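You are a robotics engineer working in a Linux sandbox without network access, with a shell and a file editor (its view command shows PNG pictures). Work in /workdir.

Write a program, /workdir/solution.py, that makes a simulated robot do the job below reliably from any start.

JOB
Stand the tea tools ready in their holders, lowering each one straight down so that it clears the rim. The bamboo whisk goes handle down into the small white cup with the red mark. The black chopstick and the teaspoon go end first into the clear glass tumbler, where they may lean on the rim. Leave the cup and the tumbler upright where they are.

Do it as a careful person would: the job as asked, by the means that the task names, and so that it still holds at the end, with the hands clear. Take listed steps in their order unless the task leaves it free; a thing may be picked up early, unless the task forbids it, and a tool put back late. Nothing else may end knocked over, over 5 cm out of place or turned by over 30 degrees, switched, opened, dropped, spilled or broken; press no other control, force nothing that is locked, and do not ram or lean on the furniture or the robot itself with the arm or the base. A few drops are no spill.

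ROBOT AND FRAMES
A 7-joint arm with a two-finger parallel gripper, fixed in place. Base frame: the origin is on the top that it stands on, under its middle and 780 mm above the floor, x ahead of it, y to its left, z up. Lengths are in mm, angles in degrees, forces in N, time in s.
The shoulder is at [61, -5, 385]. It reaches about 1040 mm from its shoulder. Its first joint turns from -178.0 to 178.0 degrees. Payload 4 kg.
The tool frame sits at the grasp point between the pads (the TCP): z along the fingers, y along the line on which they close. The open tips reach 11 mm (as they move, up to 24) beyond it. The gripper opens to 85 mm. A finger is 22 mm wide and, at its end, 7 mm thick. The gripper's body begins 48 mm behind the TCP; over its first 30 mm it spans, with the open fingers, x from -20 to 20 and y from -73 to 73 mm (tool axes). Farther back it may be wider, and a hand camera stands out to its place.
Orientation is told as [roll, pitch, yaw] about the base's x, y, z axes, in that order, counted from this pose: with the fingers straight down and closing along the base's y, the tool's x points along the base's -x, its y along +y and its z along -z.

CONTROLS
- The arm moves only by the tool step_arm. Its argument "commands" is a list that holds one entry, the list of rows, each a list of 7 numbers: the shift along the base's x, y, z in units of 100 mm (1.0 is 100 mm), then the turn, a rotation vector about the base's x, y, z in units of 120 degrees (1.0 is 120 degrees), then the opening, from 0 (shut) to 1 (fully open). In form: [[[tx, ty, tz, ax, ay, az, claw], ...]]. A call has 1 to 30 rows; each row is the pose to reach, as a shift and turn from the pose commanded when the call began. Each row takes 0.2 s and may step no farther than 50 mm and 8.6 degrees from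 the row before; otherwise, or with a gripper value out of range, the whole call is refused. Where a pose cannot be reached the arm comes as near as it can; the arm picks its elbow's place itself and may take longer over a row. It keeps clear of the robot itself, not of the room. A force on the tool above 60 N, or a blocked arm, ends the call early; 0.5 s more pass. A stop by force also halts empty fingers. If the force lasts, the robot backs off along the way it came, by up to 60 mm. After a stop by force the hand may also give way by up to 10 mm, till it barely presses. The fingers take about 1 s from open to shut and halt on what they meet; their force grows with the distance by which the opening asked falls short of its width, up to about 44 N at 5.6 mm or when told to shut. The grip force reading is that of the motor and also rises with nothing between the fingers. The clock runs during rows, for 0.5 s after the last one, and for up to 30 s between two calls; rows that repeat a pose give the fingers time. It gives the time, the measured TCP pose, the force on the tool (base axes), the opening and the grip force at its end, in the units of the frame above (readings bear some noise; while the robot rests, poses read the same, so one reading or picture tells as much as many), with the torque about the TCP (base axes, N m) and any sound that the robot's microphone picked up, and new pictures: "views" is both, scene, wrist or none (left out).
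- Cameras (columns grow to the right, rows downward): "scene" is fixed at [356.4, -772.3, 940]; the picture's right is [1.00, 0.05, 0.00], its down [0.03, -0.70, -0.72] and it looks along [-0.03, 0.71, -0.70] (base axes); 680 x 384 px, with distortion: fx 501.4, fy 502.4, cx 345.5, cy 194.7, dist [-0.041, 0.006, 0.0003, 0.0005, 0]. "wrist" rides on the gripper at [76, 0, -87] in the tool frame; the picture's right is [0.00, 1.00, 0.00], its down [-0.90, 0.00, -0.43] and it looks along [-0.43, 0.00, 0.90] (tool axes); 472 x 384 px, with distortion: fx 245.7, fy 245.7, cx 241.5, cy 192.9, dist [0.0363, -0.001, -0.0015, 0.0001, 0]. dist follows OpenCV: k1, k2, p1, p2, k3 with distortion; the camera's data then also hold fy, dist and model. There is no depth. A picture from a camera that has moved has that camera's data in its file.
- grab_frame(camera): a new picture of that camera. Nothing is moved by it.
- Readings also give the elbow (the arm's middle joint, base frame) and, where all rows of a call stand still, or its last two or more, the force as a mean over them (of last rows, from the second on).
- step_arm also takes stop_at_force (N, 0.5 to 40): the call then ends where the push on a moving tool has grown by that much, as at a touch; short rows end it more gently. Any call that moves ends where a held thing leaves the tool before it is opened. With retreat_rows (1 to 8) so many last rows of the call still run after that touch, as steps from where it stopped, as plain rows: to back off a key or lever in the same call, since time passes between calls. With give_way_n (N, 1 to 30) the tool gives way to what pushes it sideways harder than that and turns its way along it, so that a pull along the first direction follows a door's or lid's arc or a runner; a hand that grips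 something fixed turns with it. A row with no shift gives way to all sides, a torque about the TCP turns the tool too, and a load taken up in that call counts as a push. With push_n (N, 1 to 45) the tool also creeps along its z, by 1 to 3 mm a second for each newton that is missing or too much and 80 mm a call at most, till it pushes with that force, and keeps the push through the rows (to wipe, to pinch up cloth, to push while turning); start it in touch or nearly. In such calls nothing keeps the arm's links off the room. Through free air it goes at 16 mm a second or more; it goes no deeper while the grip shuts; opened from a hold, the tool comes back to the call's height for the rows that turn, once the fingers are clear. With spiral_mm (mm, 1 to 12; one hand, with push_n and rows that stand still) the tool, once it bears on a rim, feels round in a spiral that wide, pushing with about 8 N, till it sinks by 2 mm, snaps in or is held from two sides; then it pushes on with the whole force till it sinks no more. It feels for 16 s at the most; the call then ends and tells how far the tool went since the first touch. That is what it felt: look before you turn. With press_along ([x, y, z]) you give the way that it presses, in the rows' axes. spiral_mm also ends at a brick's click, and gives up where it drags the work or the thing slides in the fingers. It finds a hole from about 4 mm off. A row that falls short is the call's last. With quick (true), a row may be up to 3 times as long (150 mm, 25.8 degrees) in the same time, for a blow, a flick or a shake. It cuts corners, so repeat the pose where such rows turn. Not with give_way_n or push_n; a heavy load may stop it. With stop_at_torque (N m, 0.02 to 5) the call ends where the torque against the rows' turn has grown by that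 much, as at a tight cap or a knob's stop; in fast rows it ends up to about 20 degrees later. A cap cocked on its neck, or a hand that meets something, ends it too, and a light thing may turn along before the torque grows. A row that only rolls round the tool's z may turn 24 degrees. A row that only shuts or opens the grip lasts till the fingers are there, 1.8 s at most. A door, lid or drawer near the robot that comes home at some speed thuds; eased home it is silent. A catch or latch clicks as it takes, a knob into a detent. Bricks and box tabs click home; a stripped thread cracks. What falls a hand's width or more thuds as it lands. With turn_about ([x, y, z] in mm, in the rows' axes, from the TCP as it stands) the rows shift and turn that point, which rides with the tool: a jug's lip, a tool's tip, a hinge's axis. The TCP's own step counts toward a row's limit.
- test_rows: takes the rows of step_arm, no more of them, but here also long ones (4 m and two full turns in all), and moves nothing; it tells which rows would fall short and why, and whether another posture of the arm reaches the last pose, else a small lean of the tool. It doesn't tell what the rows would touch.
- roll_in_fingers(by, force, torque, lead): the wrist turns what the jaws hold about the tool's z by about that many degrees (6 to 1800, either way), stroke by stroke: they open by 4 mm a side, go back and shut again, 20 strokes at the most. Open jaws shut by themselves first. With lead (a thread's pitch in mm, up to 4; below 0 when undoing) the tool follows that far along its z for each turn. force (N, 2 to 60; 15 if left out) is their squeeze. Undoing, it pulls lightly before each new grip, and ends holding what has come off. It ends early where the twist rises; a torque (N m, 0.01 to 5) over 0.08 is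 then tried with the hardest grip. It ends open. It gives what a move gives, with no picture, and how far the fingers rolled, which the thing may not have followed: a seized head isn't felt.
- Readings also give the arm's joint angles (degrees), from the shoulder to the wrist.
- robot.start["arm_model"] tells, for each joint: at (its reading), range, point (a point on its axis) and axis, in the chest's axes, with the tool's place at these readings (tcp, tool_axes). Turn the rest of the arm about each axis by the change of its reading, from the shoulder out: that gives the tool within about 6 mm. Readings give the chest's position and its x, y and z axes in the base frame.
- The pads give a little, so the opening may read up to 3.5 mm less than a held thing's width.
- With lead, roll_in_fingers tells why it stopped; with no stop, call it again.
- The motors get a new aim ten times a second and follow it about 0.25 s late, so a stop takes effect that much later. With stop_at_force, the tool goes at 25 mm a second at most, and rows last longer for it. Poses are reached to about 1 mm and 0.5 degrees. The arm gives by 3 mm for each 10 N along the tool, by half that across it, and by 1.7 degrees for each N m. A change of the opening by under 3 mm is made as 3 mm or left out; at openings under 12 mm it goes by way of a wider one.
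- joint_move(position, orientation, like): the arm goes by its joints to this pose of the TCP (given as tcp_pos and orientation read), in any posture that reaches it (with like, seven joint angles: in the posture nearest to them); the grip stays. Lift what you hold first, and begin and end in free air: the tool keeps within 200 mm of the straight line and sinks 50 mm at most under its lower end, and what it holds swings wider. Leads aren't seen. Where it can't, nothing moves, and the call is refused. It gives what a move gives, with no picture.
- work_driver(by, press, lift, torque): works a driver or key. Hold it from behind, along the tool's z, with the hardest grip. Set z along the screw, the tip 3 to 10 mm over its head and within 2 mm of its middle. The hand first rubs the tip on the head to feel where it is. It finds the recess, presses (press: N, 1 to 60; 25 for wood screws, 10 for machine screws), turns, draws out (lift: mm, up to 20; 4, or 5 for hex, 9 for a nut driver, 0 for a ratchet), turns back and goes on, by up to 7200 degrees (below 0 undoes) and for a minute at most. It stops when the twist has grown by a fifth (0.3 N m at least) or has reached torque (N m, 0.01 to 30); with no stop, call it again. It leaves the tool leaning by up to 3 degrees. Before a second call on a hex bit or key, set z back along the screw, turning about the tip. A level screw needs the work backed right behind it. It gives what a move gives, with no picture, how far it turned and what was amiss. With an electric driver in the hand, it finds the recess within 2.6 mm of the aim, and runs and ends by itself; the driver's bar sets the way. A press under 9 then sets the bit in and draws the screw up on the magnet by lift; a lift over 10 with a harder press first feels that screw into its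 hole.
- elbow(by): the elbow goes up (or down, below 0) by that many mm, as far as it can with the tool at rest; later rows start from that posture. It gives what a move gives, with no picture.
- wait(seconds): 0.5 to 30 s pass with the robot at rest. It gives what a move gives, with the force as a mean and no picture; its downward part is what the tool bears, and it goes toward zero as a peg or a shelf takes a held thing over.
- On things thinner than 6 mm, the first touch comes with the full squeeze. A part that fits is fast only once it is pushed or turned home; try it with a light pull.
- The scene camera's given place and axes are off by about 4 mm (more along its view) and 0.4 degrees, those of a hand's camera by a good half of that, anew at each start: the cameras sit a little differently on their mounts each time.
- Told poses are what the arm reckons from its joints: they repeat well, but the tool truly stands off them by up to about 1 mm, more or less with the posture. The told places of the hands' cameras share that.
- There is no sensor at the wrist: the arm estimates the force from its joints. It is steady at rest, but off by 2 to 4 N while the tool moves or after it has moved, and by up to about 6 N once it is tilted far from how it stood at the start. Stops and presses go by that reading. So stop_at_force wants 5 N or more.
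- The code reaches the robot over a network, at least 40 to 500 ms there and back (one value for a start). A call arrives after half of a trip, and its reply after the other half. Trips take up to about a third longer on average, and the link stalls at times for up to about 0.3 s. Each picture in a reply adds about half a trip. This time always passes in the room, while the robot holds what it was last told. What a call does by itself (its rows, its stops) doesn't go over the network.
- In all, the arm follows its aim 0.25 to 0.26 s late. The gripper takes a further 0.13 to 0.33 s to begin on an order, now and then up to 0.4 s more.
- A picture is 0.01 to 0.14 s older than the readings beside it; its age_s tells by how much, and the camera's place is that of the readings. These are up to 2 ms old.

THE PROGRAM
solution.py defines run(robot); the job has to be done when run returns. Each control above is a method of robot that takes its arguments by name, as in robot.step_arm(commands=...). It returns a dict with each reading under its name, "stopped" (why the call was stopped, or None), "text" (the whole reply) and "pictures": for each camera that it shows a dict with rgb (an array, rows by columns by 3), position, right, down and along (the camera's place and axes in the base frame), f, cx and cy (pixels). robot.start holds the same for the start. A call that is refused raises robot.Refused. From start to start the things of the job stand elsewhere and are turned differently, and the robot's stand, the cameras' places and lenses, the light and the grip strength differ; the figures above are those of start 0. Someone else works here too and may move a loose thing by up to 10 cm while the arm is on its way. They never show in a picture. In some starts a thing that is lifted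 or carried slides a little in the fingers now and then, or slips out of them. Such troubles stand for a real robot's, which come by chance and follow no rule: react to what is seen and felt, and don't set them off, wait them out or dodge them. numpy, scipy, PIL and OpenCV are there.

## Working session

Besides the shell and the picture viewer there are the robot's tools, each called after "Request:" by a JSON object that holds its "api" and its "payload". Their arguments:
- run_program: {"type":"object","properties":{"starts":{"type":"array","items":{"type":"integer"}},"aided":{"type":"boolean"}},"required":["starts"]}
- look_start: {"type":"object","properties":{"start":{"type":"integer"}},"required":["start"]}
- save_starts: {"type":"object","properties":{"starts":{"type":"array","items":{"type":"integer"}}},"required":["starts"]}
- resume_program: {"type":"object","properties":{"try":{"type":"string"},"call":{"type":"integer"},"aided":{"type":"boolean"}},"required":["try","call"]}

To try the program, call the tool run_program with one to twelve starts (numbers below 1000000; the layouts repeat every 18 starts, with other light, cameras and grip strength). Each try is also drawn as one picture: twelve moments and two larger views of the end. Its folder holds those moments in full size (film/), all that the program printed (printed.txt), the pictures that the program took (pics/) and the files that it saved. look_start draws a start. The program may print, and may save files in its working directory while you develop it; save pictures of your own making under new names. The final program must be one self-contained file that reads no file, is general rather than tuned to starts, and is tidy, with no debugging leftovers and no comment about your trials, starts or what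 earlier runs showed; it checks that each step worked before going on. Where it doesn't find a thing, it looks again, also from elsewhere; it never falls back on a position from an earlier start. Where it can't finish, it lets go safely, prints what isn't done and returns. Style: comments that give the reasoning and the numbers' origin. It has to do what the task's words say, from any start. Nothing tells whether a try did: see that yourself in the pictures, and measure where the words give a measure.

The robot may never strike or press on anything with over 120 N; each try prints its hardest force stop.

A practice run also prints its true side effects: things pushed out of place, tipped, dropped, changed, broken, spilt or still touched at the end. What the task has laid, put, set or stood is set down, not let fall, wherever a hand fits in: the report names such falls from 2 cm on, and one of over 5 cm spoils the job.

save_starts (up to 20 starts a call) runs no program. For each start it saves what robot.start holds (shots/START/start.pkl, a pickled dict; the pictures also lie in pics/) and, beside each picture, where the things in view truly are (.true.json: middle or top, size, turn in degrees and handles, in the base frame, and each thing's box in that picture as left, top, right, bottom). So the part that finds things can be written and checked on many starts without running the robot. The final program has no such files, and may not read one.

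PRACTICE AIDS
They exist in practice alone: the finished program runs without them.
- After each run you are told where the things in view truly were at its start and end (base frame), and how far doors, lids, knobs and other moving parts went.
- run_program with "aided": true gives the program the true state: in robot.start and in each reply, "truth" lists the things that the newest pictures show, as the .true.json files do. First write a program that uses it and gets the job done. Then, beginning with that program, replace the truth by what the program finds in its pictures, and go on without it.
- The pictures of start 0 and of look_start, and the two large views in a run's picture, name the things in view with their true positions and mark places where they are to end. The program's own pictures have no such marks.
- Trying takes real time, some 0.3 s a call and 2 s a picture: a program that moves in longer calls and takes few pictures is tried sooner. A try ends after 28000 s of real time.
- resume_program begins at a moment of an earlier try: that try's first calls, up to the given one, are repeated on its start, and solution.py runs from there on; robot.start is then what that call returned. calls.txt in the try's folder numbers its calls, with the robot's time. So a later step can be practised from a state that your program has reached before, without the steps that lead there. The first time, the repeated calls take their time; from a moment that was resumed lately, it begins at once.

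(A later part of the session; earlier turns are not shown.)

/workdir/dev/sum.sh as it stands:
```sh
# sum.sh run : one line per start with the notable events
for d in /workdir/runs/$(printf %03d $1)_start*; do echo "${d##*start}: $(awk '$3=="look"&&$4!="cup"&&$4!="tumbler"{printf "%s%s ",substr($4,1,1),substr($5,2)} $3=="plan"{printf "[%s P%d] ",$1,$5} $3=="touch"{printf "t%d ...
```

Request:
{"api": "run_program", "payload": {"starts": [216,217,219,221,222,223,226,229,232,233]}}

```text
start 216: the program ran to its end; ended at 488 s after 337 calls; force stops 0; side effects: none; picture: runs/031_start216/film.png
truly, at the start (base frame, mm): bamboo whisk middle [510.0, 42.0, 54.0], turned 111.0 degrees; sake cup top [485.0, 163.0, 5.0], turned 129.0 degrees; teaspoon middle [544.0, -21.0, 7.0], turned -135.0 degrees; tumbler top [370.0, -93.0, 12.0], turned -149.0 degrees; chopstick middle [375.0, 7.0, 4.0], turned -135.0 degrees; steel mixing bowl middle [613.0, -231.0, 49.0], turned -135.0 degrees; tumbler middle [370.0, -93.0, 46.0], turned -149.0 degrees; small dish middle [669.0, 3.0, 12.0], turned -65.0 degrees; small dish middle [734.0, -61.0, 12.0], turned -135.0 degrees; plastic glove middle [231.0, -205.0, 2.0], its own corners [[198.0, -88.0, 0.0], [88.0, -180.0, 0.0], [157.0, -305.0, 16.0], [351.0, -233.0, 10.0]], 100% lying open; plastic glove middle [419.0, -437.0, 0.0], its own corners [[324.0, -304.0, 0.0], [258.0, -449.0, 1.0], [456.0, -580.0, 0.0], [583.0, -407.0, 0.0]], 100% lying open; plastic glove middle [425.0, -438.0, 1.0], its own corners [[390.0, -299.0, 0.0], [272.0, -413.0, 1.0], [446.0, -579.0, 6.0], [580.0, -427.0, 6.0]], 100% lying open; plastic glove middle [230.0, -217.0, 0.0], its own corners [[176.0, -90.0, 0.0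], [84.0, -204.0, 0.0], [162.0, -331.0, 1.0], [365.0, -288.0, 0.0]], 100% lying open; plastic cup middle [609.0, 210.0, 146.0], turned -135.0 degrees; small cup middle [485.0, 163.0, 23.0], turned 129.0 degrees; plastic cup middle [609.0, 210.0, 141.0], turned -135.0 degrees
truly, at the end (base frame, mm): bamboo whisk middle [483.0, 165.0, 59.0], turned 87.0 degrees; sake cup top [485.0, 163.0, 5.0], turned 129.0 degrees; teaspoon middle [373.0, -78.0, 68.0], turned -129.0 degrees; tumbler top [370.0, -93.0, 12.0], turned -149.0 degrees; chopstick middle [331.0, -77.0, 103.0], turned -34.0 degrees; tumbler middle [370.0, -93.0, 46.0], turned -149.0 degrees; steel mixing bowl middle [613.0, -231.0, 49.0], turned -135.0 degrees; small cup middle [485.0, 163.0, 23.0], turned 129.0 degrees; small dish middle [669.0, 3.0, 12.0], turned -65.0 degrees; plastic cup middle [609.0, 210.0, 146.0], turned -135.0 degrees; plastic glove middle [231.0, -205.0, 2.0], its own corners [[198.0, -88.0, 0.0], [88.0, -180.0, 0.0], [157.0, -305.0, 16.0], [351.0, -233.0, 10.0]], 100% lying open; plastic cup middle [609.0, 210.0, 141.0], turned -135.0 degrees; plastic cup middle [609.0, 210.0, 136.0], turned -135.0 degrees; plastic cup middle [609.0, 210.0, 131.0], turned -135.0 degrees; plastic glove middle [230.0, -217.0, 0.0], its own corners [[176.0, -90.0, 0.0], [84.0, -204.0, 0.0], [162.0, -331.0, 1.0], [365.0, -288.0, 0.0]], 100% lying open; plastic cup middle [609.0, 210.0, 126.0], turned -135.0 degrees
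truly, parts that move: kettle switch turns from 0 (shut) to 14 (open) degrees: 0 at the start, 0 to 0 on the way, 0 at the end; kettle lid turns from 0 (shut) to 82 (open) degrees: -0 at the start, -0 to -0 on the way, -0 at the end
The whisk stands in the cup.
The chopstick stands in the tumbler.
The teaspoon stands in the tumbler.

start 217: the program ran to its end; ended at 613 s after 448 calls; force stops 0; side effects: none; picture: runs/031_start217/film.png
truly, at the start (base frame, mm): bamboo whisk middle [508.0, 6.0, 54.0], turned 150.0 degrees; sake cup top [450.0, 135.0, 5.0], turned 134.0 degrees; teaspoon middle [460.0, -57.0, 7.0], turned -37.0 degrees; chopstick middle [339.0, -28.0, 4.0], turned -135.0 degrees; plastic cup middle [574.0, 175.0, 146.0], turned -135.0 degrees; plastic cup middle [574.0, 175.0, 141.0], turned -135.0 degrees; plastic cup middle [574.0, 175.0, 136.0], turned -135.0 degrees; plastic cup middle [574.0, 175.0, 131.0], turned -135.0 degrees; plastic cup middle [574.0, 175.0, 126.0], turned -135.0 degrees; plastic cup middle [574.0, 175.0, 121.0], turned -135.0 degrees; plastic cup middle [574.0, 175.0, 116.0], turned -135.0 degrees; plastic cup middle [574.0, 175.0, 111.0], turned -135.0 degrees; plastic cup middle [574.0, 175.0, 106.0], turned -135.0 degrees; plastic cup middle [574.0, 175.0, 101.0], turned -135.0 degrees; plastic cup middle [574.0, 175.0, 96.0], turned -135.0 degrees; plastic cup middle [574.0, 175.0, 92.0], turned -135.0 degrees
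truly, at the end (base frame, mm): bamboo whisk middle [449.0, 139.0, 59.0], turned 125.0 degrees; sake cup top [450.0, 135.0, 5.0], turned 134.0 degrees; teaspoon middle [361.0, -159.0, 80.0], turned -71.0 degrees; tumbler top [370.0, -190.0, 12.0], turned -141.0 degrees; chopstick middle [410.0, -188.0, 103.0], turned -176.0 degrees; tumbler middle [370.0, -190.0, 46.0], turned -141.0 degrees; steel mixing bowl middle [578.0, -266.0, 49.0], turned -135.0 degrees; small dish middle [633.0, -33.0, 12.0], turned -65.0 degrees; plastic cup middle [574.0, 175.0, 146.0], turned -135.0 degrees; plastic cup middle [574.0, 175.0, 141.0], turned -135.0 degrees; plastic cup middle [574.0, 175.0, 136.0], turned -135.0 degrees; plastic cup middle [574.0, 175.0, 131.0], turned -135.0 degrees; plastic cup middle [574.0, 175.0, 126.0], turned -135.0 degrees; plastic cup middle [574.0, 175.0, 121.0], turned -135.0 degrees; plastic cup middle [574.0, 175.0, 116.0], turned -135.0 degrees; small cup middle [450.0, 135.0, 23.0], turned 134.0 degrees
truly, parts that move: kettle switch turns from 0 (shut) to 14 (open) degrees: 0 at the start, 0 to 0 on the way, 0 at the end; kettle lid turns from 0 (shut) to 82 (open) degrees: -0 at the start, -0 to -0 on the way, -0 at the end
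The teaspoon needs another attempt: the move ended early (stopped in row 3: the held thing left the tool; the commanded pose is now the measured one).
The teaspoon needs another attempt: there is nothing to set it on.
The whisk stands in the cup.
The chopstick stands in the tumbler.
The teaspoon stands in the tumbler.

start 219: the program ran to its end; ended at 467 s after 362 calls; force stops 0; side effects: none; picture: runs/031_start219/film.png
truly, at the start (base frame, mm): bamboo whisk middle [497.0, 46.0, 54.0], turned 41.0 degrees; sake cup top [737.0, 274.0, 5.0], turned 154.0 degrees; teaspoon middle [474.0, -53.0, 7.0], turned 122.0 degrees; tumbler top [401.0, -134.0, 12.0], turned -163.0 degrees; chopstick middle [368.0, 21.0, 4.0], turned -130.0 degrees; plastic cup middle [609.0, 210.0, 146.0], turned -135.0 degrees; plastic cup middle [609.0, 210.0, 141.0], turned -135.0 degrees; plastic cup middle [609.0, 210.0, 136.0], turned -135.0 degrees; plastic cup middle [609.0, 210.0, 131.0], turned -135.0 degrees; plastic cup middle [609.0, 210.0, 126.0], turned -135.0 degrees; plastic cup middle [609.0, 210.0, 121.0], turned -135.0 degrees; plastic cup middle [609.0, 210.0, 116.0], turned -135.0 degrees; plastic cup middle [609.0, 210.0, 111.0], turned -135.0 degrees; plastic cup middle [609.0, 210.0, 106.0], turned -135.0 degrees; plastic cup middle [609.0, 210.0, 101.0], turned -135.0 degrees; plastic cup middle [609.0, 210.0, 96.0], turned -135.0 degrees
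truly, at the end (base frame, mm): bamboo whisk middle [738.0, 279.0, 59.0], turned 171.0 degrees; sake cup top [737.0, 274.0, 5.0], turned 154.0 degrees; teaspoon middle [378.0, -157.0, 80.0], turned 58.0 degrees; tumbler top [401.0, -134.0, 12.0], turned -163.0 degrees; chopstick middle [365.0, -112.0, 102.0], turned -31.0 degrees; plastic glove middle [231.0, -205.0, 2.0], its own corners [[198.0, -88.0, 0.0], [88.0, -180.0, 0.0], [157.0, -305.0, 16.0], [351.0, -233.0, 10.0]], 100% lying open; plastic glove middle [230.0, -217.0, 0.0], its own corners [[176.0, -90.0, 0.0], [84.0, -204.0, 0.0], [162.0, -331.0, 1.0], [365.0, -288.0, 0.0]], 100% lying open; tumbler middle [401.0, -134.0, 46.0], turned -163.0 degrees; plastic glove middle [419.0, -437.0, 0.0], its own corners [[324.0, -304.0, 0.0], [258.0, -449.0, 1.0], [456.0, -580.0, 0.0], [583.0, -407.0, 0.0]], 100% lying open; plastic glove middle [425.0, -438.0, 1.0], its own corners [[390.0, -299.0, 0.0], [272.0, -413.0, 1.0], [446.0, -579.0, 6.0], [580.0, -427.0, 6.0]], 100% lying open; kitchen scale middle [25.0, -421.0, 9.0], turned -132.0 degrees; steel mixing bowl middle [613.0, -231.0, 49.0], turned -135.0 degrees; kettle lid middle [209.0, -641.0, 215.0], turned to -0.0 degrees (shut 0.0, open 82.0)
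truly, parts that move: kettle lid turns from 0 (shut) to 82 (open) degrees: -0 at the start, -0 to -0 on the way, -0 at the end; kettle switch turns from 0 (shut) to 14 (open) degrees: 0 at the start, 0 to 0 on the way, 0 at the end
The whisk stands in the cup.
The chopstick stands in the tumbler.
The teaspoon stands in the tumbler.

start 221: the program ran to its end; ended at 624 s after 383 calls; force stops 0; side effects: none; picture: runs/031_start221/film.png
truly, at the start (base frame, mm): bamboo whisk middle [477.0, 96.0, 54.0], turned -159.0 degrees; sake cup top [721.0, 217.0, 5.0], turned -90.0 degrees; teaspoon middle [426.0, -112.0, 7.0], turned -45.0 degrees; tumbler top [355.0, -155.0, 12.0], turned 126.0 degrees; chopstick middle [342.0, -58.0, 4.0], turned -135.0 degrees; steel mixing bowl middle [578.0, -266.0, 49.0], turned -135.0 degrees; tumbler middle [355.0, -155.0, 46.0], turned 126.0 degrees; small dish middle [633.0, -33.0, 12.0], turned -65.0 degrees; small dish middle [698.0, -96.0, 12.0], turned -135.0 degrees; plastic glove middle [390.0, -473.0, 1.0], its own corners [[354.0, -334.0, 0.0], [237.0, -448.0, 1.0], [411.0, -614.0, 6.0], [544.0, -462.0, 6.0]], 100% lying open; plastic glove middle [383.0, -472.0, 0.0], its own corners [[289.0, -340.0, 0.0], [223.0, -484.0, 1.0], [421.0, -616.0, 0.0], [548.0, -442.0, 0.0]], 100% lying open; plastic glove middle [196.0, -241.0, 2.0], its own corners [[163.0, -123.0, 0.0], [53.0, -215.0, 0.0], [122.0, -340.0, 16.0], [316.0, -269.0, 10.0]], 100% lying open; plastic glove middle [195.0, -252.0, 0.0], its own corners [[141.0, -126.0, 0.0], [49.0, -239.0, 0.0], [126.0, -366.0, 1.0], [329.0, -324.0, 0.0]], 100% lying open; plastic cup middle [574.0, 175.0, 146.0], turned -135.0 degrees; tea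 bowl middle [685.0, 69.0, 30.0], turned -135.0 degrees; plastic cup middle [574.0, 175.0, 141.0], turned -135.0 degrees
truly, at the end (base frame, mm): bamboo whisk middle [722.0, 217.0, 59.0], turned -174.0 degrees; sake cup top [721.0, 217.0, 5.0], turned -90.0 degrees; teaspoon middle [346.0, -141.0, 67.0], turned -31.0 degrees; tumbler top [355.0, -155.0, 12.0], turned 126.0 degrees; chopstick middle [318.0, -136.0, 103.0], turned -40.0 degrees; tumbler middle [355.0, -155.0, 46.0], turned 126.0 degrees; plastic glove middle [196.0, -241.0, 2.0], its own corners [[163.0, -123.0, 0.0], [53.0, -215.0, 0.0], [122.0, -340.0, 16.0], [316.0, -269.0, 10.0]], 100% lying open; plastic glove middle [195.0, -252.0, 0.0], its own corners [[141.0, -126.0, 0.0], [49.0, -239.0, 0.0], [126.0, -366.0, 1.0], [329.0, -324.0, 0.0]], 100% lying open; plastic glove middle [383.0, -472.0, 0.0], its own corners [[289.0, -340.0, 0.0], [223.0, -484.0, 1.0], [421.0, -616.0, 0.0], [548.0, -442.0, 0.0]], 100% lying open; plastic glove middle [390.0, -473.0, 1.0], its own corners [[354.0, -334.0, 0.0], [237.0, -448.0, 1.0], [411.0, -614.0, 6.0], [544.0, -462.0, 6.0]], 100% lying open; steel mixing bowl middle [578.0, -266.0, 49.0], turned -135.0 degrees; kitchen scale middle [-11.0, -456.0, 9.0], turned -132.0 degrees; kettle lid middle [173.0, -676.0, 215.0], turned to -0.0 degrees (shut 0.0, open 82.0)
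truly, parts that move: kettle lid turns from 0 (shut) to 82 (open) degrees: -0 at the start, -0 to -0 on the way, -0 at the end
The whisk stands in the cup.
The chopstick stands in the tumbler.
The teaspoon stands in the tumbler.

start 222: the program ran to its end; ended at 519 s after 397 calls; force stops 0; side effects: none; picture: runs/031_start222/film.png
truly, at the start (base frame, mm): bamboo whisk middle [479.0, 9.0, 54.0], turned -19.0 degrees; sake cup top [765.0, 174.0, 5.0], turned -88.0 degrees; teaspoon middle [416.0, -73.0, 7.0], turned -42.0 degrees; chopstick middle [337.0, -2.0, 4.0], turned -142.0 degrees; plastic glove middle [383.0, -472.0, 0.0], its own corners [[289.0, -340.0, 0.0], [223.0, -484.0, 1.0], [421.0, -616.0, 0.0], [548.0, -442.0, 0.0]], 100% lying open; plastic glove middle [390.0, -473.0, 1.0], its own corners [[354.0, -334.0, 0.0], [237.0, -448.0, 1.0], [411.0, -614.0, 6.0], [544.0, -462.0, 6.0]], 100% lying open; steel mixing bowl middle [578.0, -266.0, 49.0], turned -135.0 degrees; tumbler middle [357.0, -155.0, 46.0], turned -66.0 degrees; plastic glove middle [195.0, -252.0, 0.0], its own corners [[141.0, -126.0, 0.0], [49.0, -239.0, 0.0], [126.0, -366.0, 1.0], [329.0, -324.0, 0.0]], 100% lying open; plastic glove middle [196.0, -241.0, 2.0], its own corners [[163.0, -123.0, 0.0], [53.0, -215.0, 0.0], [122.0, -340.0, 16.0], [316.0, -269.0, 10.0]], 100% lying open; kettle lid middle [173.0, -676.0, 215.0], turned to -0.0 degrees (shut 0.0, open 82.0)
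truly, at the end (base frame, mm): bamboo whisk middle [764.0, 177.0, 59.0], turned -114.0 degrees; sake cup top [765.0, 174.0, 5.0], turned -88.0 degrees; teaspoon middle [373.0, -126.0, 80.0], turned -121.0 degrees; tumbler top [357.0, -155.0, 12.0], turned -66.0 degrees; chopstick middle [322.0, -133.0, 104.0], turned -32.0 degrees; tumbler middle [357.0, -155.0, 46.0], turned -66.0 degrees; steel mixing bowl middle [578.0, -266.0, 49.0], turned -135.0 degrees; plastic glove middle [196.0, -241.0, 2.0], its own corners [[163.0, -123.0, 0.0], [53.0, -215.0, 0.0], [122.0, -340.0, 16.0], [316.0, -269.0, 10.0]], 100% lying open; plastic glove middle [195.0, -252.0, 0.0], its own corners [[141.0, -126.0, 0.0], [49.0, -239.0, 0.0], [126.0, -366.0, 1.0], [329.0, -324.0, 0.0]], 100% lying open; plastic glove middle [383.0, -472.0, 0.0], its own corners [[289.0, -340.0, 0.0], [223.0, -484.0, 1.0], [421.0, -616.0, 0.0], [548.0, -442.0, 0.0]], 100% lying open; plastic glove middle [390.0, -473.0, 1.0], its own corners [[354.0, -334.0, 0.0], [237.0, -448.0, 1.0], [411.0, -614.0, 6.0], [544.0, -462.0, 6.0]], 100% lying open; small dish middle [633.0, -33.0, 12.0], turned -65.0 degrees; small dish middle [698.0, -96.0, 12.0], turned -135.0 degrees; plastic cup middle [574.0, 175.0, 146.0], turned -135.0 degrees; plastic cup middle [574.0, 175.0, 141.0], turned -135.0 degrees; plastic cup middle [574.0, 175.0, 136.0], turned -135.0 degrees
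truly, parts that move: kettle lid turns from 0 (shut) to 82 (open) degrees: -0 at the start, -0 to -0 on the way, -0 at the end; kettle switch turns from 0 (shut) to 14 (open) degrees: 0 at the start, 0 to 0 on the way, 0 at the end
The whisk stands in the cup.
The chopstick stands in the tumbler.
The teaspoon stands in the tumbler.

start 223: the program ran to its end; ended at 592 s after 433 calls; force stops 0; side effects: none; picture: runs/031_start223/film.png
truly, at the start (base frame, mm): bamboo whisk middle [526.0, 109.0, 54.0], turned -101.0 degrees; sake cup top [649.0, 310.0, 5.0], turned -45.0 degrees; teaspoon middle [544.0, -21.0, 7.0], turned -135.0 degrees; chopstick middle [375.0, 7.0, 4.0], turned -135.0 degrees; steel mixing bowl middle [613.0, -231.0, 49.0], turned -135.0 degrees; small dish middle [669.0, 3.0, 12.0], turned -65.0 degrees; tumbler middle [392.0, -126.0, 46.0], turned 73.0 degrees; small dish middle [734.0, -61.0, 12.0], turned -135.0 degrees; tea bowl middle [721.0, 105.0, 30.0], turned -135.0 degrees; plastic cup middle [609.0, 210.0, 146.0], turned -135.0 degrees; plastic cup middle [609.0, 210.0, 141.0], turned -135.0 degrees; plastic cup middle [609.0, 210.0, 136.0], turned -135.0 degrees; tea bowl middle [822.0, 32.0, 30.0], turned -135.0 degrees; plastic cup middle [609.0, 210.0, 131.0], turned -135.0 degrees; plastic cup middle [609.0, 210.0, 126.0], turned -135.0 degrees; plastic cup middle [609.0, 210.0, 121.0], turned -135.0 degrees
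truly, at the end (base frame, mm): bamboo whisk middle [659.0, 313.0, 59.0], turned 0.0 degrees; sake cup top [650.0, 310.0, 5.0], turned -45.0 degrees; teaspoon middle [392.0, -114.0, 67.0], turned -89.0 degrees; tumbler top [392.0, -126.0, 12.0], turned 73.0 degrees; chopstick middle [351.0, -122.0, 103.0], turned -3.0 degrees; tumbler middle [392.0, -126.0, 46.0], turned 73.0 degrees; steel mixing bowl middle [613.0, -231.0, 49.0], turned -135.0 degrees; plastic glove middle [231.0, -205.0, 2.0], its own corners [[198.0, -88.0, 0.0], [88.0, -180.0, 0.0], [157.0, -305.0, 16.0], [351.0, -233.0, 10.0]], 100% lying open; plastic glove middle [230.0, -217.0, 0.0], its own corners [[176.0, -90.0, 0.0], [84.0, -204.0, 0.0], [162.0, -331.0, 1.0], [365.0, -288.0, 0.0]], 100% lying open; small dish middle [669.0, 3.0, 12.0], turned -65.0 degrees; plastic cup middle [609.0, 210.0, 146.0], turned -135.0 degrees; plastic cup middle [609.0, 210.0, 141.0], turned -135.0 degrees; plastic cup middle [609.0, 210.0, 136.0], turned -135.0 degrees; plastic glove middle [419.0, -437.0, 0.0], its own corners [[324.0, -304.0, 0.0], [258.0, -449.0, 1.0], [456.0, -580.0, 0.0], [583.0, -407.0, 0.0]], 100% lying open; plastic cup middle [609.0, 210.0, 131.0], turned -135.0 degrees; small dish middle [734.0, -61.0, 12.0], turned -135.0 degrees
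truly, parts that move: kettle lid turns from 0 (shut) to 82 (open) degrees: -0 at the start, -0 to -0 on the way, -0 at the end
The chopstick needs another attempt: it is no longer where it was.
The teaspoon needs another attempt: the move ended early (stopped in row 3: the held thing left the tool; the commanded pose is now the measured one).
The teaspoon needs another attempt: it is no longer where it was.
The whisk stands in the cup.
The chopstick stands in the tumbler.
The teaspoon stands in the tumbler.

start 226: the program ran to its end; ended at 466 s after 330 calls; force stops 0; side effects: none; picture: runs/031_start226/film.png
truly, at the start (base frame, mm): bamboo whisk middle [502.0, 69.0, 54.0], turned 107.0 degrees; sake cup top [667.0, 243.0, 5.0], turned -68.0 degrees; teaspoon middle [529.0, -11.0, 7.0], turned 44.0 degrees; tumbler top [393.0, -103.0, 12.0], turned 134.0 degrees; chopstick middle [340.0, -9.0, 4.0], turned -131.0 degrees; steel mixing bowl middle [578.0, -266.0, 49.0], turned -135.0 degrees; tumbler middle [393.0, -103.0, 46.0], turned 134.0 degrees; small dish middle [633.0, -33.0, 12.0], turned -65.0 degrees; small dish middle [698.0, -96.0, 12.0], turned -135.0 degrees; plastic cup middle [574.0, 175.0, 146.0], turned -135.0 degrees; plastic cup middle [574.0, 175.0, 141.0], turned -135.0 degrees; plastic cup middle [574.0, 175.0, 136.0], turned -135.0 degrees; plastic cup middle [574.0, 175.0, 131.0], turned -135.0 degrees; tea bowl middle [685.0, 69.0, 30.0], turned -135.0 degrees; plastic cup middle [574.0, 175.0, 126.0], turned -135.0 degrees; plastic cup middle [574.0, 175.0, 121.0], turned -135.0 degrees
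truly, at the end (base frame, mm): bamboo whisk middle [668.0, 244.0, 59.0], turned 107.0 degrees; sake cup top [667.0, 243.0, 5.0], turned -68.0 degrees; teaspoon middle [400.0, -92.0, 68.0], turned -118.0 degrees; tumbler top [393.0, -103.0, 12.0], turned 134.0 degrees; chopstick middle [358.0, -81.0, 102.0], turned -29.0 degrees; tumbler middle [393.0, -103.0, 46.0], turned 134.0 degrees; steel mixing bowl middle [578.0, -266.0, 49.0], turned -135.0 degrees; small dish middle [633.0, -33.0, 12.0], turned -65.0 degrees; plastic cup middle [574.0, 175.0, 146.0], turned -135.0 degrees; plastic cup middle [574.0, 175.0, 141.0], turned -135.0 degrees; plastic cup middle [574.0, 175.0, 136.0], turned -135.0 degrees; plastic cup middle [574.0, 175.0, 131.0], turned -135.0 degrees; plastic cup middle [574.0, 175.0, 126.0], turned -135.0 degrees; plastic cup middle [574.0, 175.0, 121.0], turned -135.0 degrees; plastic cup middle [574.0, 175.0, 116.0], turned -135.0 degrees; plastic cup middle [574.0, 175.0, 111.0], turned -135.0 degrees
truly, parts that move: kettle lid turns from 0 (shut) to 82 (open) degrees: -0 at the start, -0 to -0 on the way, -0 at the end
The whisk stands in the cup.
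The chopstick stands in the tumbler.
The teaspoon stands in the tumbler.

start 229: the program ran to its end; ended at 563 s after 412 calls; force stops 0; side effects: none; picture: runs/031_start229/film.png
truly, at the start (base frame, mm): bamboo whisk middle [673.0, 214.0, 54.0], turned 53.0 degrees; sake cup top [746.0, 419.0, 5.0], turned -32.0 degrees; teaspoon middle [583.0, 185.0, 7.0], turned 155.0 degrees; tumbler top [469.0, 109.0, 12.0], turned -7.0 degrees; chopstick middle [424.0, 33.0, 4.0], turned -45.0 degrees; plastic cup middle [715.0, 317.0, 146.0], turned -135.0 degrees; plastic cup middle [715.0, 317.0, 141.0], turned -135.0 degrees; plastic cup middle [715.0, 317.0, 136.0], turned -135.0 degrees; plastic cup middle [715.0, 317.0, 131.0], turned -135.0 degrees; plastic cup middle [715.0, 317.0, 126.0], turned -135.0 degrees; plastic cup middle [715.0, 317.0, 121.0], turned -135.0 degrees; plastic cup middle [715.0, 317.0, 116.0], turned -135.0 degrees; tumbler middle [470.0, 109.0, 46.0], turned -7.0 degrees; plastic cup middle [715.0, 317.0, 111.0], turned -135.0 degrees; plastic cup middle [715.0, 317.0, 106.0], turned -135.0 degrees; plastic cup middle [715.0, 317.0, 101.0], turned -135.0 degrees
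truly, at the end (base frame, mm): bamboo whisk middle [746.0, 422.0, 59.0], turned -12.0 degrees; sake cup top [746.0, 419.0, 5.0], turned -32.0 degrees; teaspoon middle [470.0, 122.0, 68.0], turned -73.0 degrees; tumbler top [470.0, 109.0, 12.0], turned -7.0 degrees; chopstick middle [431.0, 91.0, 104.0], turned -149.0 degrees; tumbler middle [470.0, 109.0, 46.0], turned -7.0 degrees; plastic glove middle [337.0, -99.0, 2.0], its own corners [[304.0, 18.0, 0.0], [194.0, -74.0, 0.0], [263.0, -199.0, 16.0], [457.0, -127.0, 10.0]], 100% lying open; plastic glove middle [336.0, -111.0, 0.0], its own corners [[282.0, 16.0, 0.0], [191.0, -98.0, 0.0], [268.0, -224.0, 1.0], [471.0, -182.0, 0.0]], 100% lying open; steel mixing bowl middle [719.0, -125.0, 49.0], turned -135.0 degrees; plastic glove middle [525.0, -330.0, 0.0], its own corners [[430.0, -198.0, 0.0], [364.0, -343.0, 1.0], [562.0, -474.0, 0.0], [689.0, -301.0, 0.0]], 100% lying open; plastic glove middle [531.0, -332.0, 1.0], its own corners [[496.0, -193.0, 0.0], [379.0, -307.0, 1.0], [552.0, -473.0, 6.0], [686.0, -321.0, 6.0]], 100% lying open
truly, parts that move: kettle switch turns from 0 (shut) to 14 (open) degrees: 0 at the start, 0 to 0 on the way, 0 at the end; kettle lid turns from 0 (shut) to 82 (open) degrees: -0 at the start, -0 to -0 on the way, -0 at the end; kitchen scale tare button slides from 0 (shut) to 2 (open) mm: -0 at the start, -0 to -0 on the way, -0 at the end
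The chopstick needs another attempt: the move ended early (stopped in row 7: the held thing left the tool; the commanded pose is now the measured one).
The teaspoon needs another attempt: the move ended early (stopped in row 3: the held thing left the tool; the commanded pose is now the measured one).
The whisk stands in the cup.
The chopstick stands in the tumbler.
The teaspoon stands in the tumbler.

start 232: the program ran to its end; ended at 510 s after 335 calls; force stops 0; side effects: none; picture: runs/031_start232/film.png
truly, at the start (base frame, mm): bamboo whisk middle [503.0, 99.0, 54.0], turned 3.0 degrees; sake cup top [640.0, 301.0, 5.0], turned -44.0 degrees; teaspoon middle [451.0, -42.0, 7.0], turned -24.0 degrees; tumbler top [350.0, -151.0, 12.0], turned 60.0 degrees; chopstick middle [339.0, -28.0, 4.0], turned -135.0 degrees; plastic cup middle [574.0, 175.0, 146.0], turned -135.0 degrees; plastic cup middle [574.0, 175.0, 141.0], turned -135.0 degrees; plastic cup middle [574.0, 175.0, 136.0], turned -135.0 degrees; plastic cup middle [574.0, 175.0, 131.0], turned -135.0 degrees; plastic cup middle [574.0, 175.0, 126.0], turned -135.0 degrees; plastic cup middle [574.0, 175.0, 121.0], turned -135.0 degrees; plastic cup middle [574.0, 175.0, 116.0], turned -135.0 degrees; plastic cup middle [574.0, 175.0, 111.0], turned -135.0 degrees; plastic cup middle [574.0, 175.0, 106.0], turned -135.0 degrees; plastic cup middle [574.0, 175.0, 101.0], turned -135.0 degrees; plastic cup middle [574.0, 175.0, 96.0], turned -135.0 degrees
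truly, at the end (base frame, mm): bamboo whisk middle [641.0, 300.0, 59.0], turned 38.0 degrees; sake cup top [640.0, 301.0, 5.0], turned -44.0 degrees; teaspoon middle [359.0, -141.0, 68.0], turned -123.0 degrees; tumbler top [350.0, -151.0, 12.0], turned 60.0 degrees; chopstick middle [314.0, -131.0, 102.0], turned -30.0 degrees; tumbler middle [350.0, -151.0, 46.0], turned 60.0 degrees; steel mixing bowl middle [578.0, -266.0, 49.0], turned -135.0 degrees; plastic glove middle [196.0, -241.0, 2.0], its own corners [[163.0, -123.0, 0.0], [53.0, -215.0, 0.0], [122.0, -340.0, 16.0], [316.0, -269.0, 10.0]], 100% lying open; plastic glove middle [195.0, -252.0, 0.0], its own corners [[141.0, -126.0, 0.0], [49.0, -239.0, 0.0], [126.0, -366.0, 1.0], [329.0, -324.0, 0.0]], 100% lying open; plastic glove middle [383.0, -472.0, 0.0], its own corners [[289.0, -340.0, 0.0], [223.0, -484.0, 1.0], [421.0, -616.0, 0.0], [548.0, -442.0, 0.0]], 100% lying open; plastic glove middle [390.0, -473.0, 1.0], its own corners [[354.0, -334.0, 0.0], [237.0, -448.0, 1.0], [411.0, -614.0, 6.0], [544.0, -462.0, 6.0]], 100% lying open; small dish middle [633.0, -33.0, 12.0], turned -65.0 degrees; small dish middle [698.0, -96.0, 12.0], turned -135.0 degrees
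truly, parts that move: kettle switch turns from 0 (shut) to 14 (open) degrees: 0 at the start, 0 to 0 on the way, 0 at the end; kettle lid turns from 0 (shut) to 82 (open) degrees: -0 at the start, -0 to -0 on the way, -0 at the end
The whisk stands in the cup.
The chopstick stands in the tumbler.
The teaspoon stands in the tumbler.

start 233: the program ran to its end; ended at 450 s after 329 calls; force stops 0; side effects: none; picture: runs/031_start233/film.png
truly, at the start (base frame, mm): bamboo whisk middle [510.0, 39.0, 54.0], turned 21.0 degrees; sake cup top [667.0, 348.0, 5.0], turned -36.0 degrees; teaspoon middle [544.0, -21.0, 7.0], turned -135.0 degrees; chopstick middle [375.0, 7.0, 4.0], turned -135.0 degrees; plastic cup middle [609.0, 210.0, 146.0], turned -135.0 degrees; plastic cup middle [609.0, 210.0, 141.0], turned -135.0 degrees; plastic cup middle [609.0, 210.0, 136.0], turned -135.0 degrees; plastic cup middle [609.0, 210.0, 131.0], turned -135.0 degrees; plastic cup middle [609.0, 210.0, 126.0], turned -135.0 degrees; plastic cup middle [609.0, 210.0, 121.0], turned -135.0 degrees; plastic cup middle [609.0, 210.0, 116.0], turned -135.0 degrees; plastic cup middle [609.0, 210.0, 111.0], turned -135.0 degrees; plastic cup middle [609.0, 210.0, 106.0], turned -135.0 degrees; plastic cup middle [609.0, 210.0, 101.0], turned -135.0 degrees; plastic cup middle [609.0, 210.0, 96.0], turned -135.0 degrees; plastic cup middle [609.0, 210.0, 92.0], turned -135.0 degrees
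truly, at the end (base frame, mm): bamboo whisk middle [667.0, 350.0, 59.0], turned 21.0 degrees; sake cup top [667.0, 348.0, 5.0], turned -36.0 degrees; teaspoon middle [384.0, -109.0, 67.0], turned -124.0 degrees; tumbler top [375.0, -119.0, 12.0], turned 154.0 degrees; chopstick middle [344.0, -93.0, 103.0], turned -35.0 degrees; tumbler middle [375.0, -119.0, 46.0], turned 154.0 degrees; plastic glove middle [231.0, -205.0, 2.0], its own corners [[198.0, -88.0, 0.0], [88.0, -180.0, 0.0], [157.0, -305.0, 16.0], [351.0, -233.0, 10.0]], 100% lying open; plastic glove middle [230.0, -217.0, 0.0], its own corners [[176.0, -90.0, 0.0], [84.0, -204.0, 0.0], [162.0, -331.0, 1.0], [365.0, -288.0, 0.0]], 100% lying open; steel mixing bowl middle [613.0, -231.0, 49.0], turned -135.0 degrees; plastic glove middle [419.0, -437.0, 0.0], its own corners [[324.0, -304.0, 0.0], [258.0, -449.0, 1.0], [456.0, -580.0, 0.0], [583.0, -407.0, 0.0]], 100% lying open; plastic glove middle [425.0, -438.0, 1.0], its own corners [[390.0, -299.0, 0.0], [272.0, -413.0, 1.0], [446.0, -579.0, 6.0], [580.0, -427.0, 6.0]], 100% lying open; small dish middle [669.0, 3.0, 12.0], turned -65.0 degrees
truly, parts that move: kettle lid turns from 0 (shut) to 82 (open) degrees: -0 at the start, -0 to -0 on the way, -0 at the end; kettle switch turns from 0 (shut) to 14 (open) degrees: 0 at the start, 0 to 0 on the way, 0 at the end; kitchen scale tare button slides from 0 (shut) to 2 (open) mm: -0 at the start, -0 to -0 on the way, -0 at the end
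The whisk stands in the cup.
The chopstick stands in the tumbler.
The teaspoon stands in the tumbler.
```

```bash
cd /workdir && sh dev/sum.sh 31; cat dev/calls.py; for s in 217 223 229; do echo == $s; grep -n -B6 -A3 SETBACK runs/031_start$s/notes.txt | cut -c1-200; done
```

```text
216: S w.35 [52 P0] Ht2 t0 w.46 c.51 [98 P3] t0 t0 c.53 t.39 [155 P14] t0 t-4 t.09 w.44 c.48 t.08 
217: S w.52 [49 P0] Ht2 t0 w.38 c.49 [98 P3] t0 t0 c.49 t.34 [151 P15] t0 !162:move_ended_early_(stopped_in t.40 [182 P15] t0 !199:is_nothing_to_set_it !203:move_ended_early_(stopped_in t3 t.30 t.30 [236 P20] t1 t-1 t.05 w.34 c.47 t.08 
219: S w.60 [49 P9] Ht2 t0 w.55 c.54 [94 P2] t0 t3 c.62 t.44 [143 P0] t0 t.50 [174 P10] t0 t-4 t.06 w.52 c.60 t.08 
221: S w.56 [48 P2] Ht5 Ht1 t-1 w.41 c.53 [99 P5] t0 t0 c.58 t.35 [155 P0] t-2 t.37 [183 P7] t0 t0 t.08 w.41 c.48 t.07 
222: S w.57 [47 P3] Ht1 t0 w.53 c.61 [95 P2] t0 t0 c.59 t.33 [156 P0] t0 t.39 [185 P9] t0 t0 t.11 t.11 w.52 c.60 t.09 
223: S w.59 [49 P8] Ht7 Ht1 t0 w.55 c.56 [97 P4] !104:is_no_longer_where_it c.49 c.58 [125 P3] t0 t1 c.54 t.38 [173 P14] t0 !184:move_ended_early_(stopped_in t.38 [199 P0] !205:is_no_longer_where_it t.40 [224 P15] t0 t-1 t.08 w.44 c.52 t.06 
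226: S w.46 [50 P3] Ht1 t0 w.42 c.53 [101 P2] t0 t1 c.53 t.35 [153 P13] t0 t-2 t.09 w.44 c.52 t.09 
229: S w.37 [47 P22] Ht4 t0 w.23 c.52 [97 P3] t0 !109:move_ended_early_(stopped_in c.47 [128 P3] t0 t-2 c.50 t.41 [178 P21] t0 !189:move_ended_early_(stopped_in t.40 [205 P20] t0 t0 t.10 w.25 c.39 t.11 
232: S w.45 [49 P6] Ht1 t0 w.51 c.52 [102 P4] t0 t0 c.61 t.40 [156 P13] t0 t-1 t.11 w.47 c.56 t.09 
233: S w.21 [48 P7] Ht1 t0 w.38 c.50 [95 P2] t0 t0 c.55 t.35 [146 P13] t0 t-1 t.07 w.40 c.53 t.10 
from load import *
L=load(sys.argv[1])
for rng in sys.argv[2:]:
  a,b=map(int,rng.split('-'))
  for r in L[a:b+1]: print(r['i'],r['call'][:5],np.round(r['tcp_pos']).astype(int),np.round(r['orientation']).astype(int),'F',np.round(r['contact_force']).astype(int),'w',r['opening'],'q',np.round(r['joint angles']).astype(int),'el',np.round(r['elbow']).astype(int),(r.get('stopped') or '')[15:70])
== 217
29-151 t278 look teaspoon 0.34 <teasp 461,-57,6 t90 h-37>
30-151 t278 plan cost 15.4 flip 0 along 98 hand [-37.  10.  -0.] to [ 361. -227.  113. -105.  -80.   -0.] final [0. 0.]
31-155 t299 close 100 0.18 [0.8 0.9 0. ] -1.84 1.00
32-157 t301 close 45 0.14 [1.8 2.1 0. ] -3.66 1.00
33-159 t307 touch -0.25 | w 24.3 F 1.4
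34-161 t310 grip 7.54 | w 8.4 F 1.1
35:162 t312 SETBACK the move ended early (stopped in row 3: the held thing left 
36-163 t313 open | w 24.0 F 0.0
37-174 t330 look tumbler 0.78 <tumbl 370,-192,46 t0 h-180>
38-182 t341 look teaspoon 0.40 <teasp 458,-56,6 t90 h-39>
39-182 t341 plan cost 15.5 flip 0 along 98 hand [141. -20.  -0.] to [ 370. -195.  117.   90.   70.   -0.] final [0. 0.]
40-187 t370 close 100 0.38 [-0.3 -0.3  0. ] 0.88 1.00
41-189 t372 close 45 0.29 [-0.3 -0.3  0. ] -6.96 1.00
42-191 t377 touch -0.21 | w 24.0 F 2.6
43-193 t380 grip 7.54 | w 8.1 F 1.2
44-196 t387 above | w 8.1 F 0.2
45:199 t398 SETBACK there is nothing to set it on
46:203 t415 SETBACK the move ended early (stopped in row 15: the held thing left
47-206 t426 touch 3.10 | w 0.0 F 1.3
48-208 t433 open | w 25.5 F 3.3
49-219 t453 look tumbler 0.73 <tumbl 370,-192,46 t0 h-180>
== 223
16-84 t177 look whisk 0.55 <whisk 660,314,59 t1 h54>
17-90 t190 look tumbler 0.89 <tumbl 392,-126,46 t0 h-180>
18-97 t200 look chopstick 0.56 <chops 377,9,3 t90 h-135>
19-97 t200 plan cost 4.1 flip 0 along 134 hand [-135.   20.   -0.] to [ 369. -149.  154. -135.  -70.   -0.] final [ 29. -21.]
20-102 t218 close 100 0.48 [-1.2  1.2  0. ] 1.52 1.00
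21-104 t220 close 45 0.00 [-4.5  4.6  0. ] -1.96 1.00
22:104 t220 SETBACK it is no longer where it was
23-104 t220 open | w 22.0 F 1.5
24-113 t237 look tumbler 0.89 <tumbl 392,-126,46 t0 h-180>
25-119 t246 look chopstick 0.49 <chops 472,18,3 t90 h-139>
--
39-172 t346 look teaspoon 0.38 <teasp 544,-20,6 t90 h-135>
40-173 t349 plan cost 14.5 flip 0 along 98 hand [-135.   10.   -0.] to [ 392. -155.  113.  -90.  -80.   -0.] final [0. 0.]
41-177 t359 close 100 0.38 [-0.2  0.2  0. ] -1.19 1.00
42-179 t361 close 45 0.39 [-0.1  0.1  0. ] 0.01 1.00
43-181 t367 touch 0.05 | w 24.3 F 1.8
44-183 t370 grip 7.54 | w 8.4 F 2.0
45:184 t371 SETBACK the move ended early (stopped in row 3: the held thing left 
46-185 t373 open | w 23.9 F -0.8
47-193 t387 look tumbler 0.79 <tumbl 392,-126,46 t0 h-180>
48-199 t395 look teaspoon 0.38 <teasp 546,-14,6 t90 h-137>
49-199 t395 plan DRAG cost 14.6 flip 1 along 26 hand [43.  0. -0.] to [535.  29.  24.  43.   0.  -0.] final [90.  0.]
50-203 t414 close 100 0.20 [ 0.9 -0.9  0. ] -0.62 1.00
51-205 t416 close 45 0.23 [ 3.2 -2.5  0. ] 36.86 0.99
52:205 t416 SETBACK it is no longer where it was
53-205 t416 open | w 24.3 F 1.6
54-216 t434 look tumbler 0.78 <tumbl 392,-126,46 t0 h-180>
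55-224 t446 look teaspoon 0.40 <teasp 546,-15,6 t90 h-137>
== 229
16-97 t195 look chopstick 0.52 <chops 422,37,3 t90 h-45>
17-97 t195 plan cost 3.5 flip 1 along 134 hand [135.  30.   0.] to [454. 138. 159. 120. -60.  -0.] final [  0. -35.]
18-101 t207 close 100 0.40 [0. 0. 0.] 0.18 1.00
19-103 t208 close 45 0.38 [0.5 0.5 0. ] -0.95 1.00
20-105 t215 touch -0.08 | w 21.6 F -0.6
21-107 t218 grip 5.27 | w 4.4 F -1.4
22:109 t221 SETBACK the move ended early (stopped in row 7: the held thing left 
23-110 t223 open | w 22.1 F -3.1
24-119 t237 look tumbler 0.87 <tumbl 470,110,46 t0 h-180>
25-128 t249 look chopstick 0.47 <chops 432,28,3 t90 h-45>
--
38-178 t345 look teaspoon 0.41 <teasp 584,186,6 t90 h155>
39-178 t345 plan cost 21.3 flip 0 along 98 hand [155.  10.  -0.] to [471. 112. 113. 105. -80.  -0.] final [0. 0.]
40-182 t368 close 100 0.25 [-0. -0.  0.] 0.32 1.00
41-184 t370 close 45 0.25 [-0.2 -0.4  0. ] -1.61 1.00
42-186 t376 touch -0.15 | w 24.4 F 1.6
43-188 t379 grip 7.54 | w 8.4 F 1.3
44:189 t381 SETBACK the move ended early (stopped in row 3: the held thing left 
45-190 t382 open | w 23.9 F -1.6
46-199 t398 look tumbler 0.86 <tumbl 472,110,46 t0 h-180>
47-205 t406 look teaspoon 0.40 <teasp 588,188,6 t90 h153>
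```

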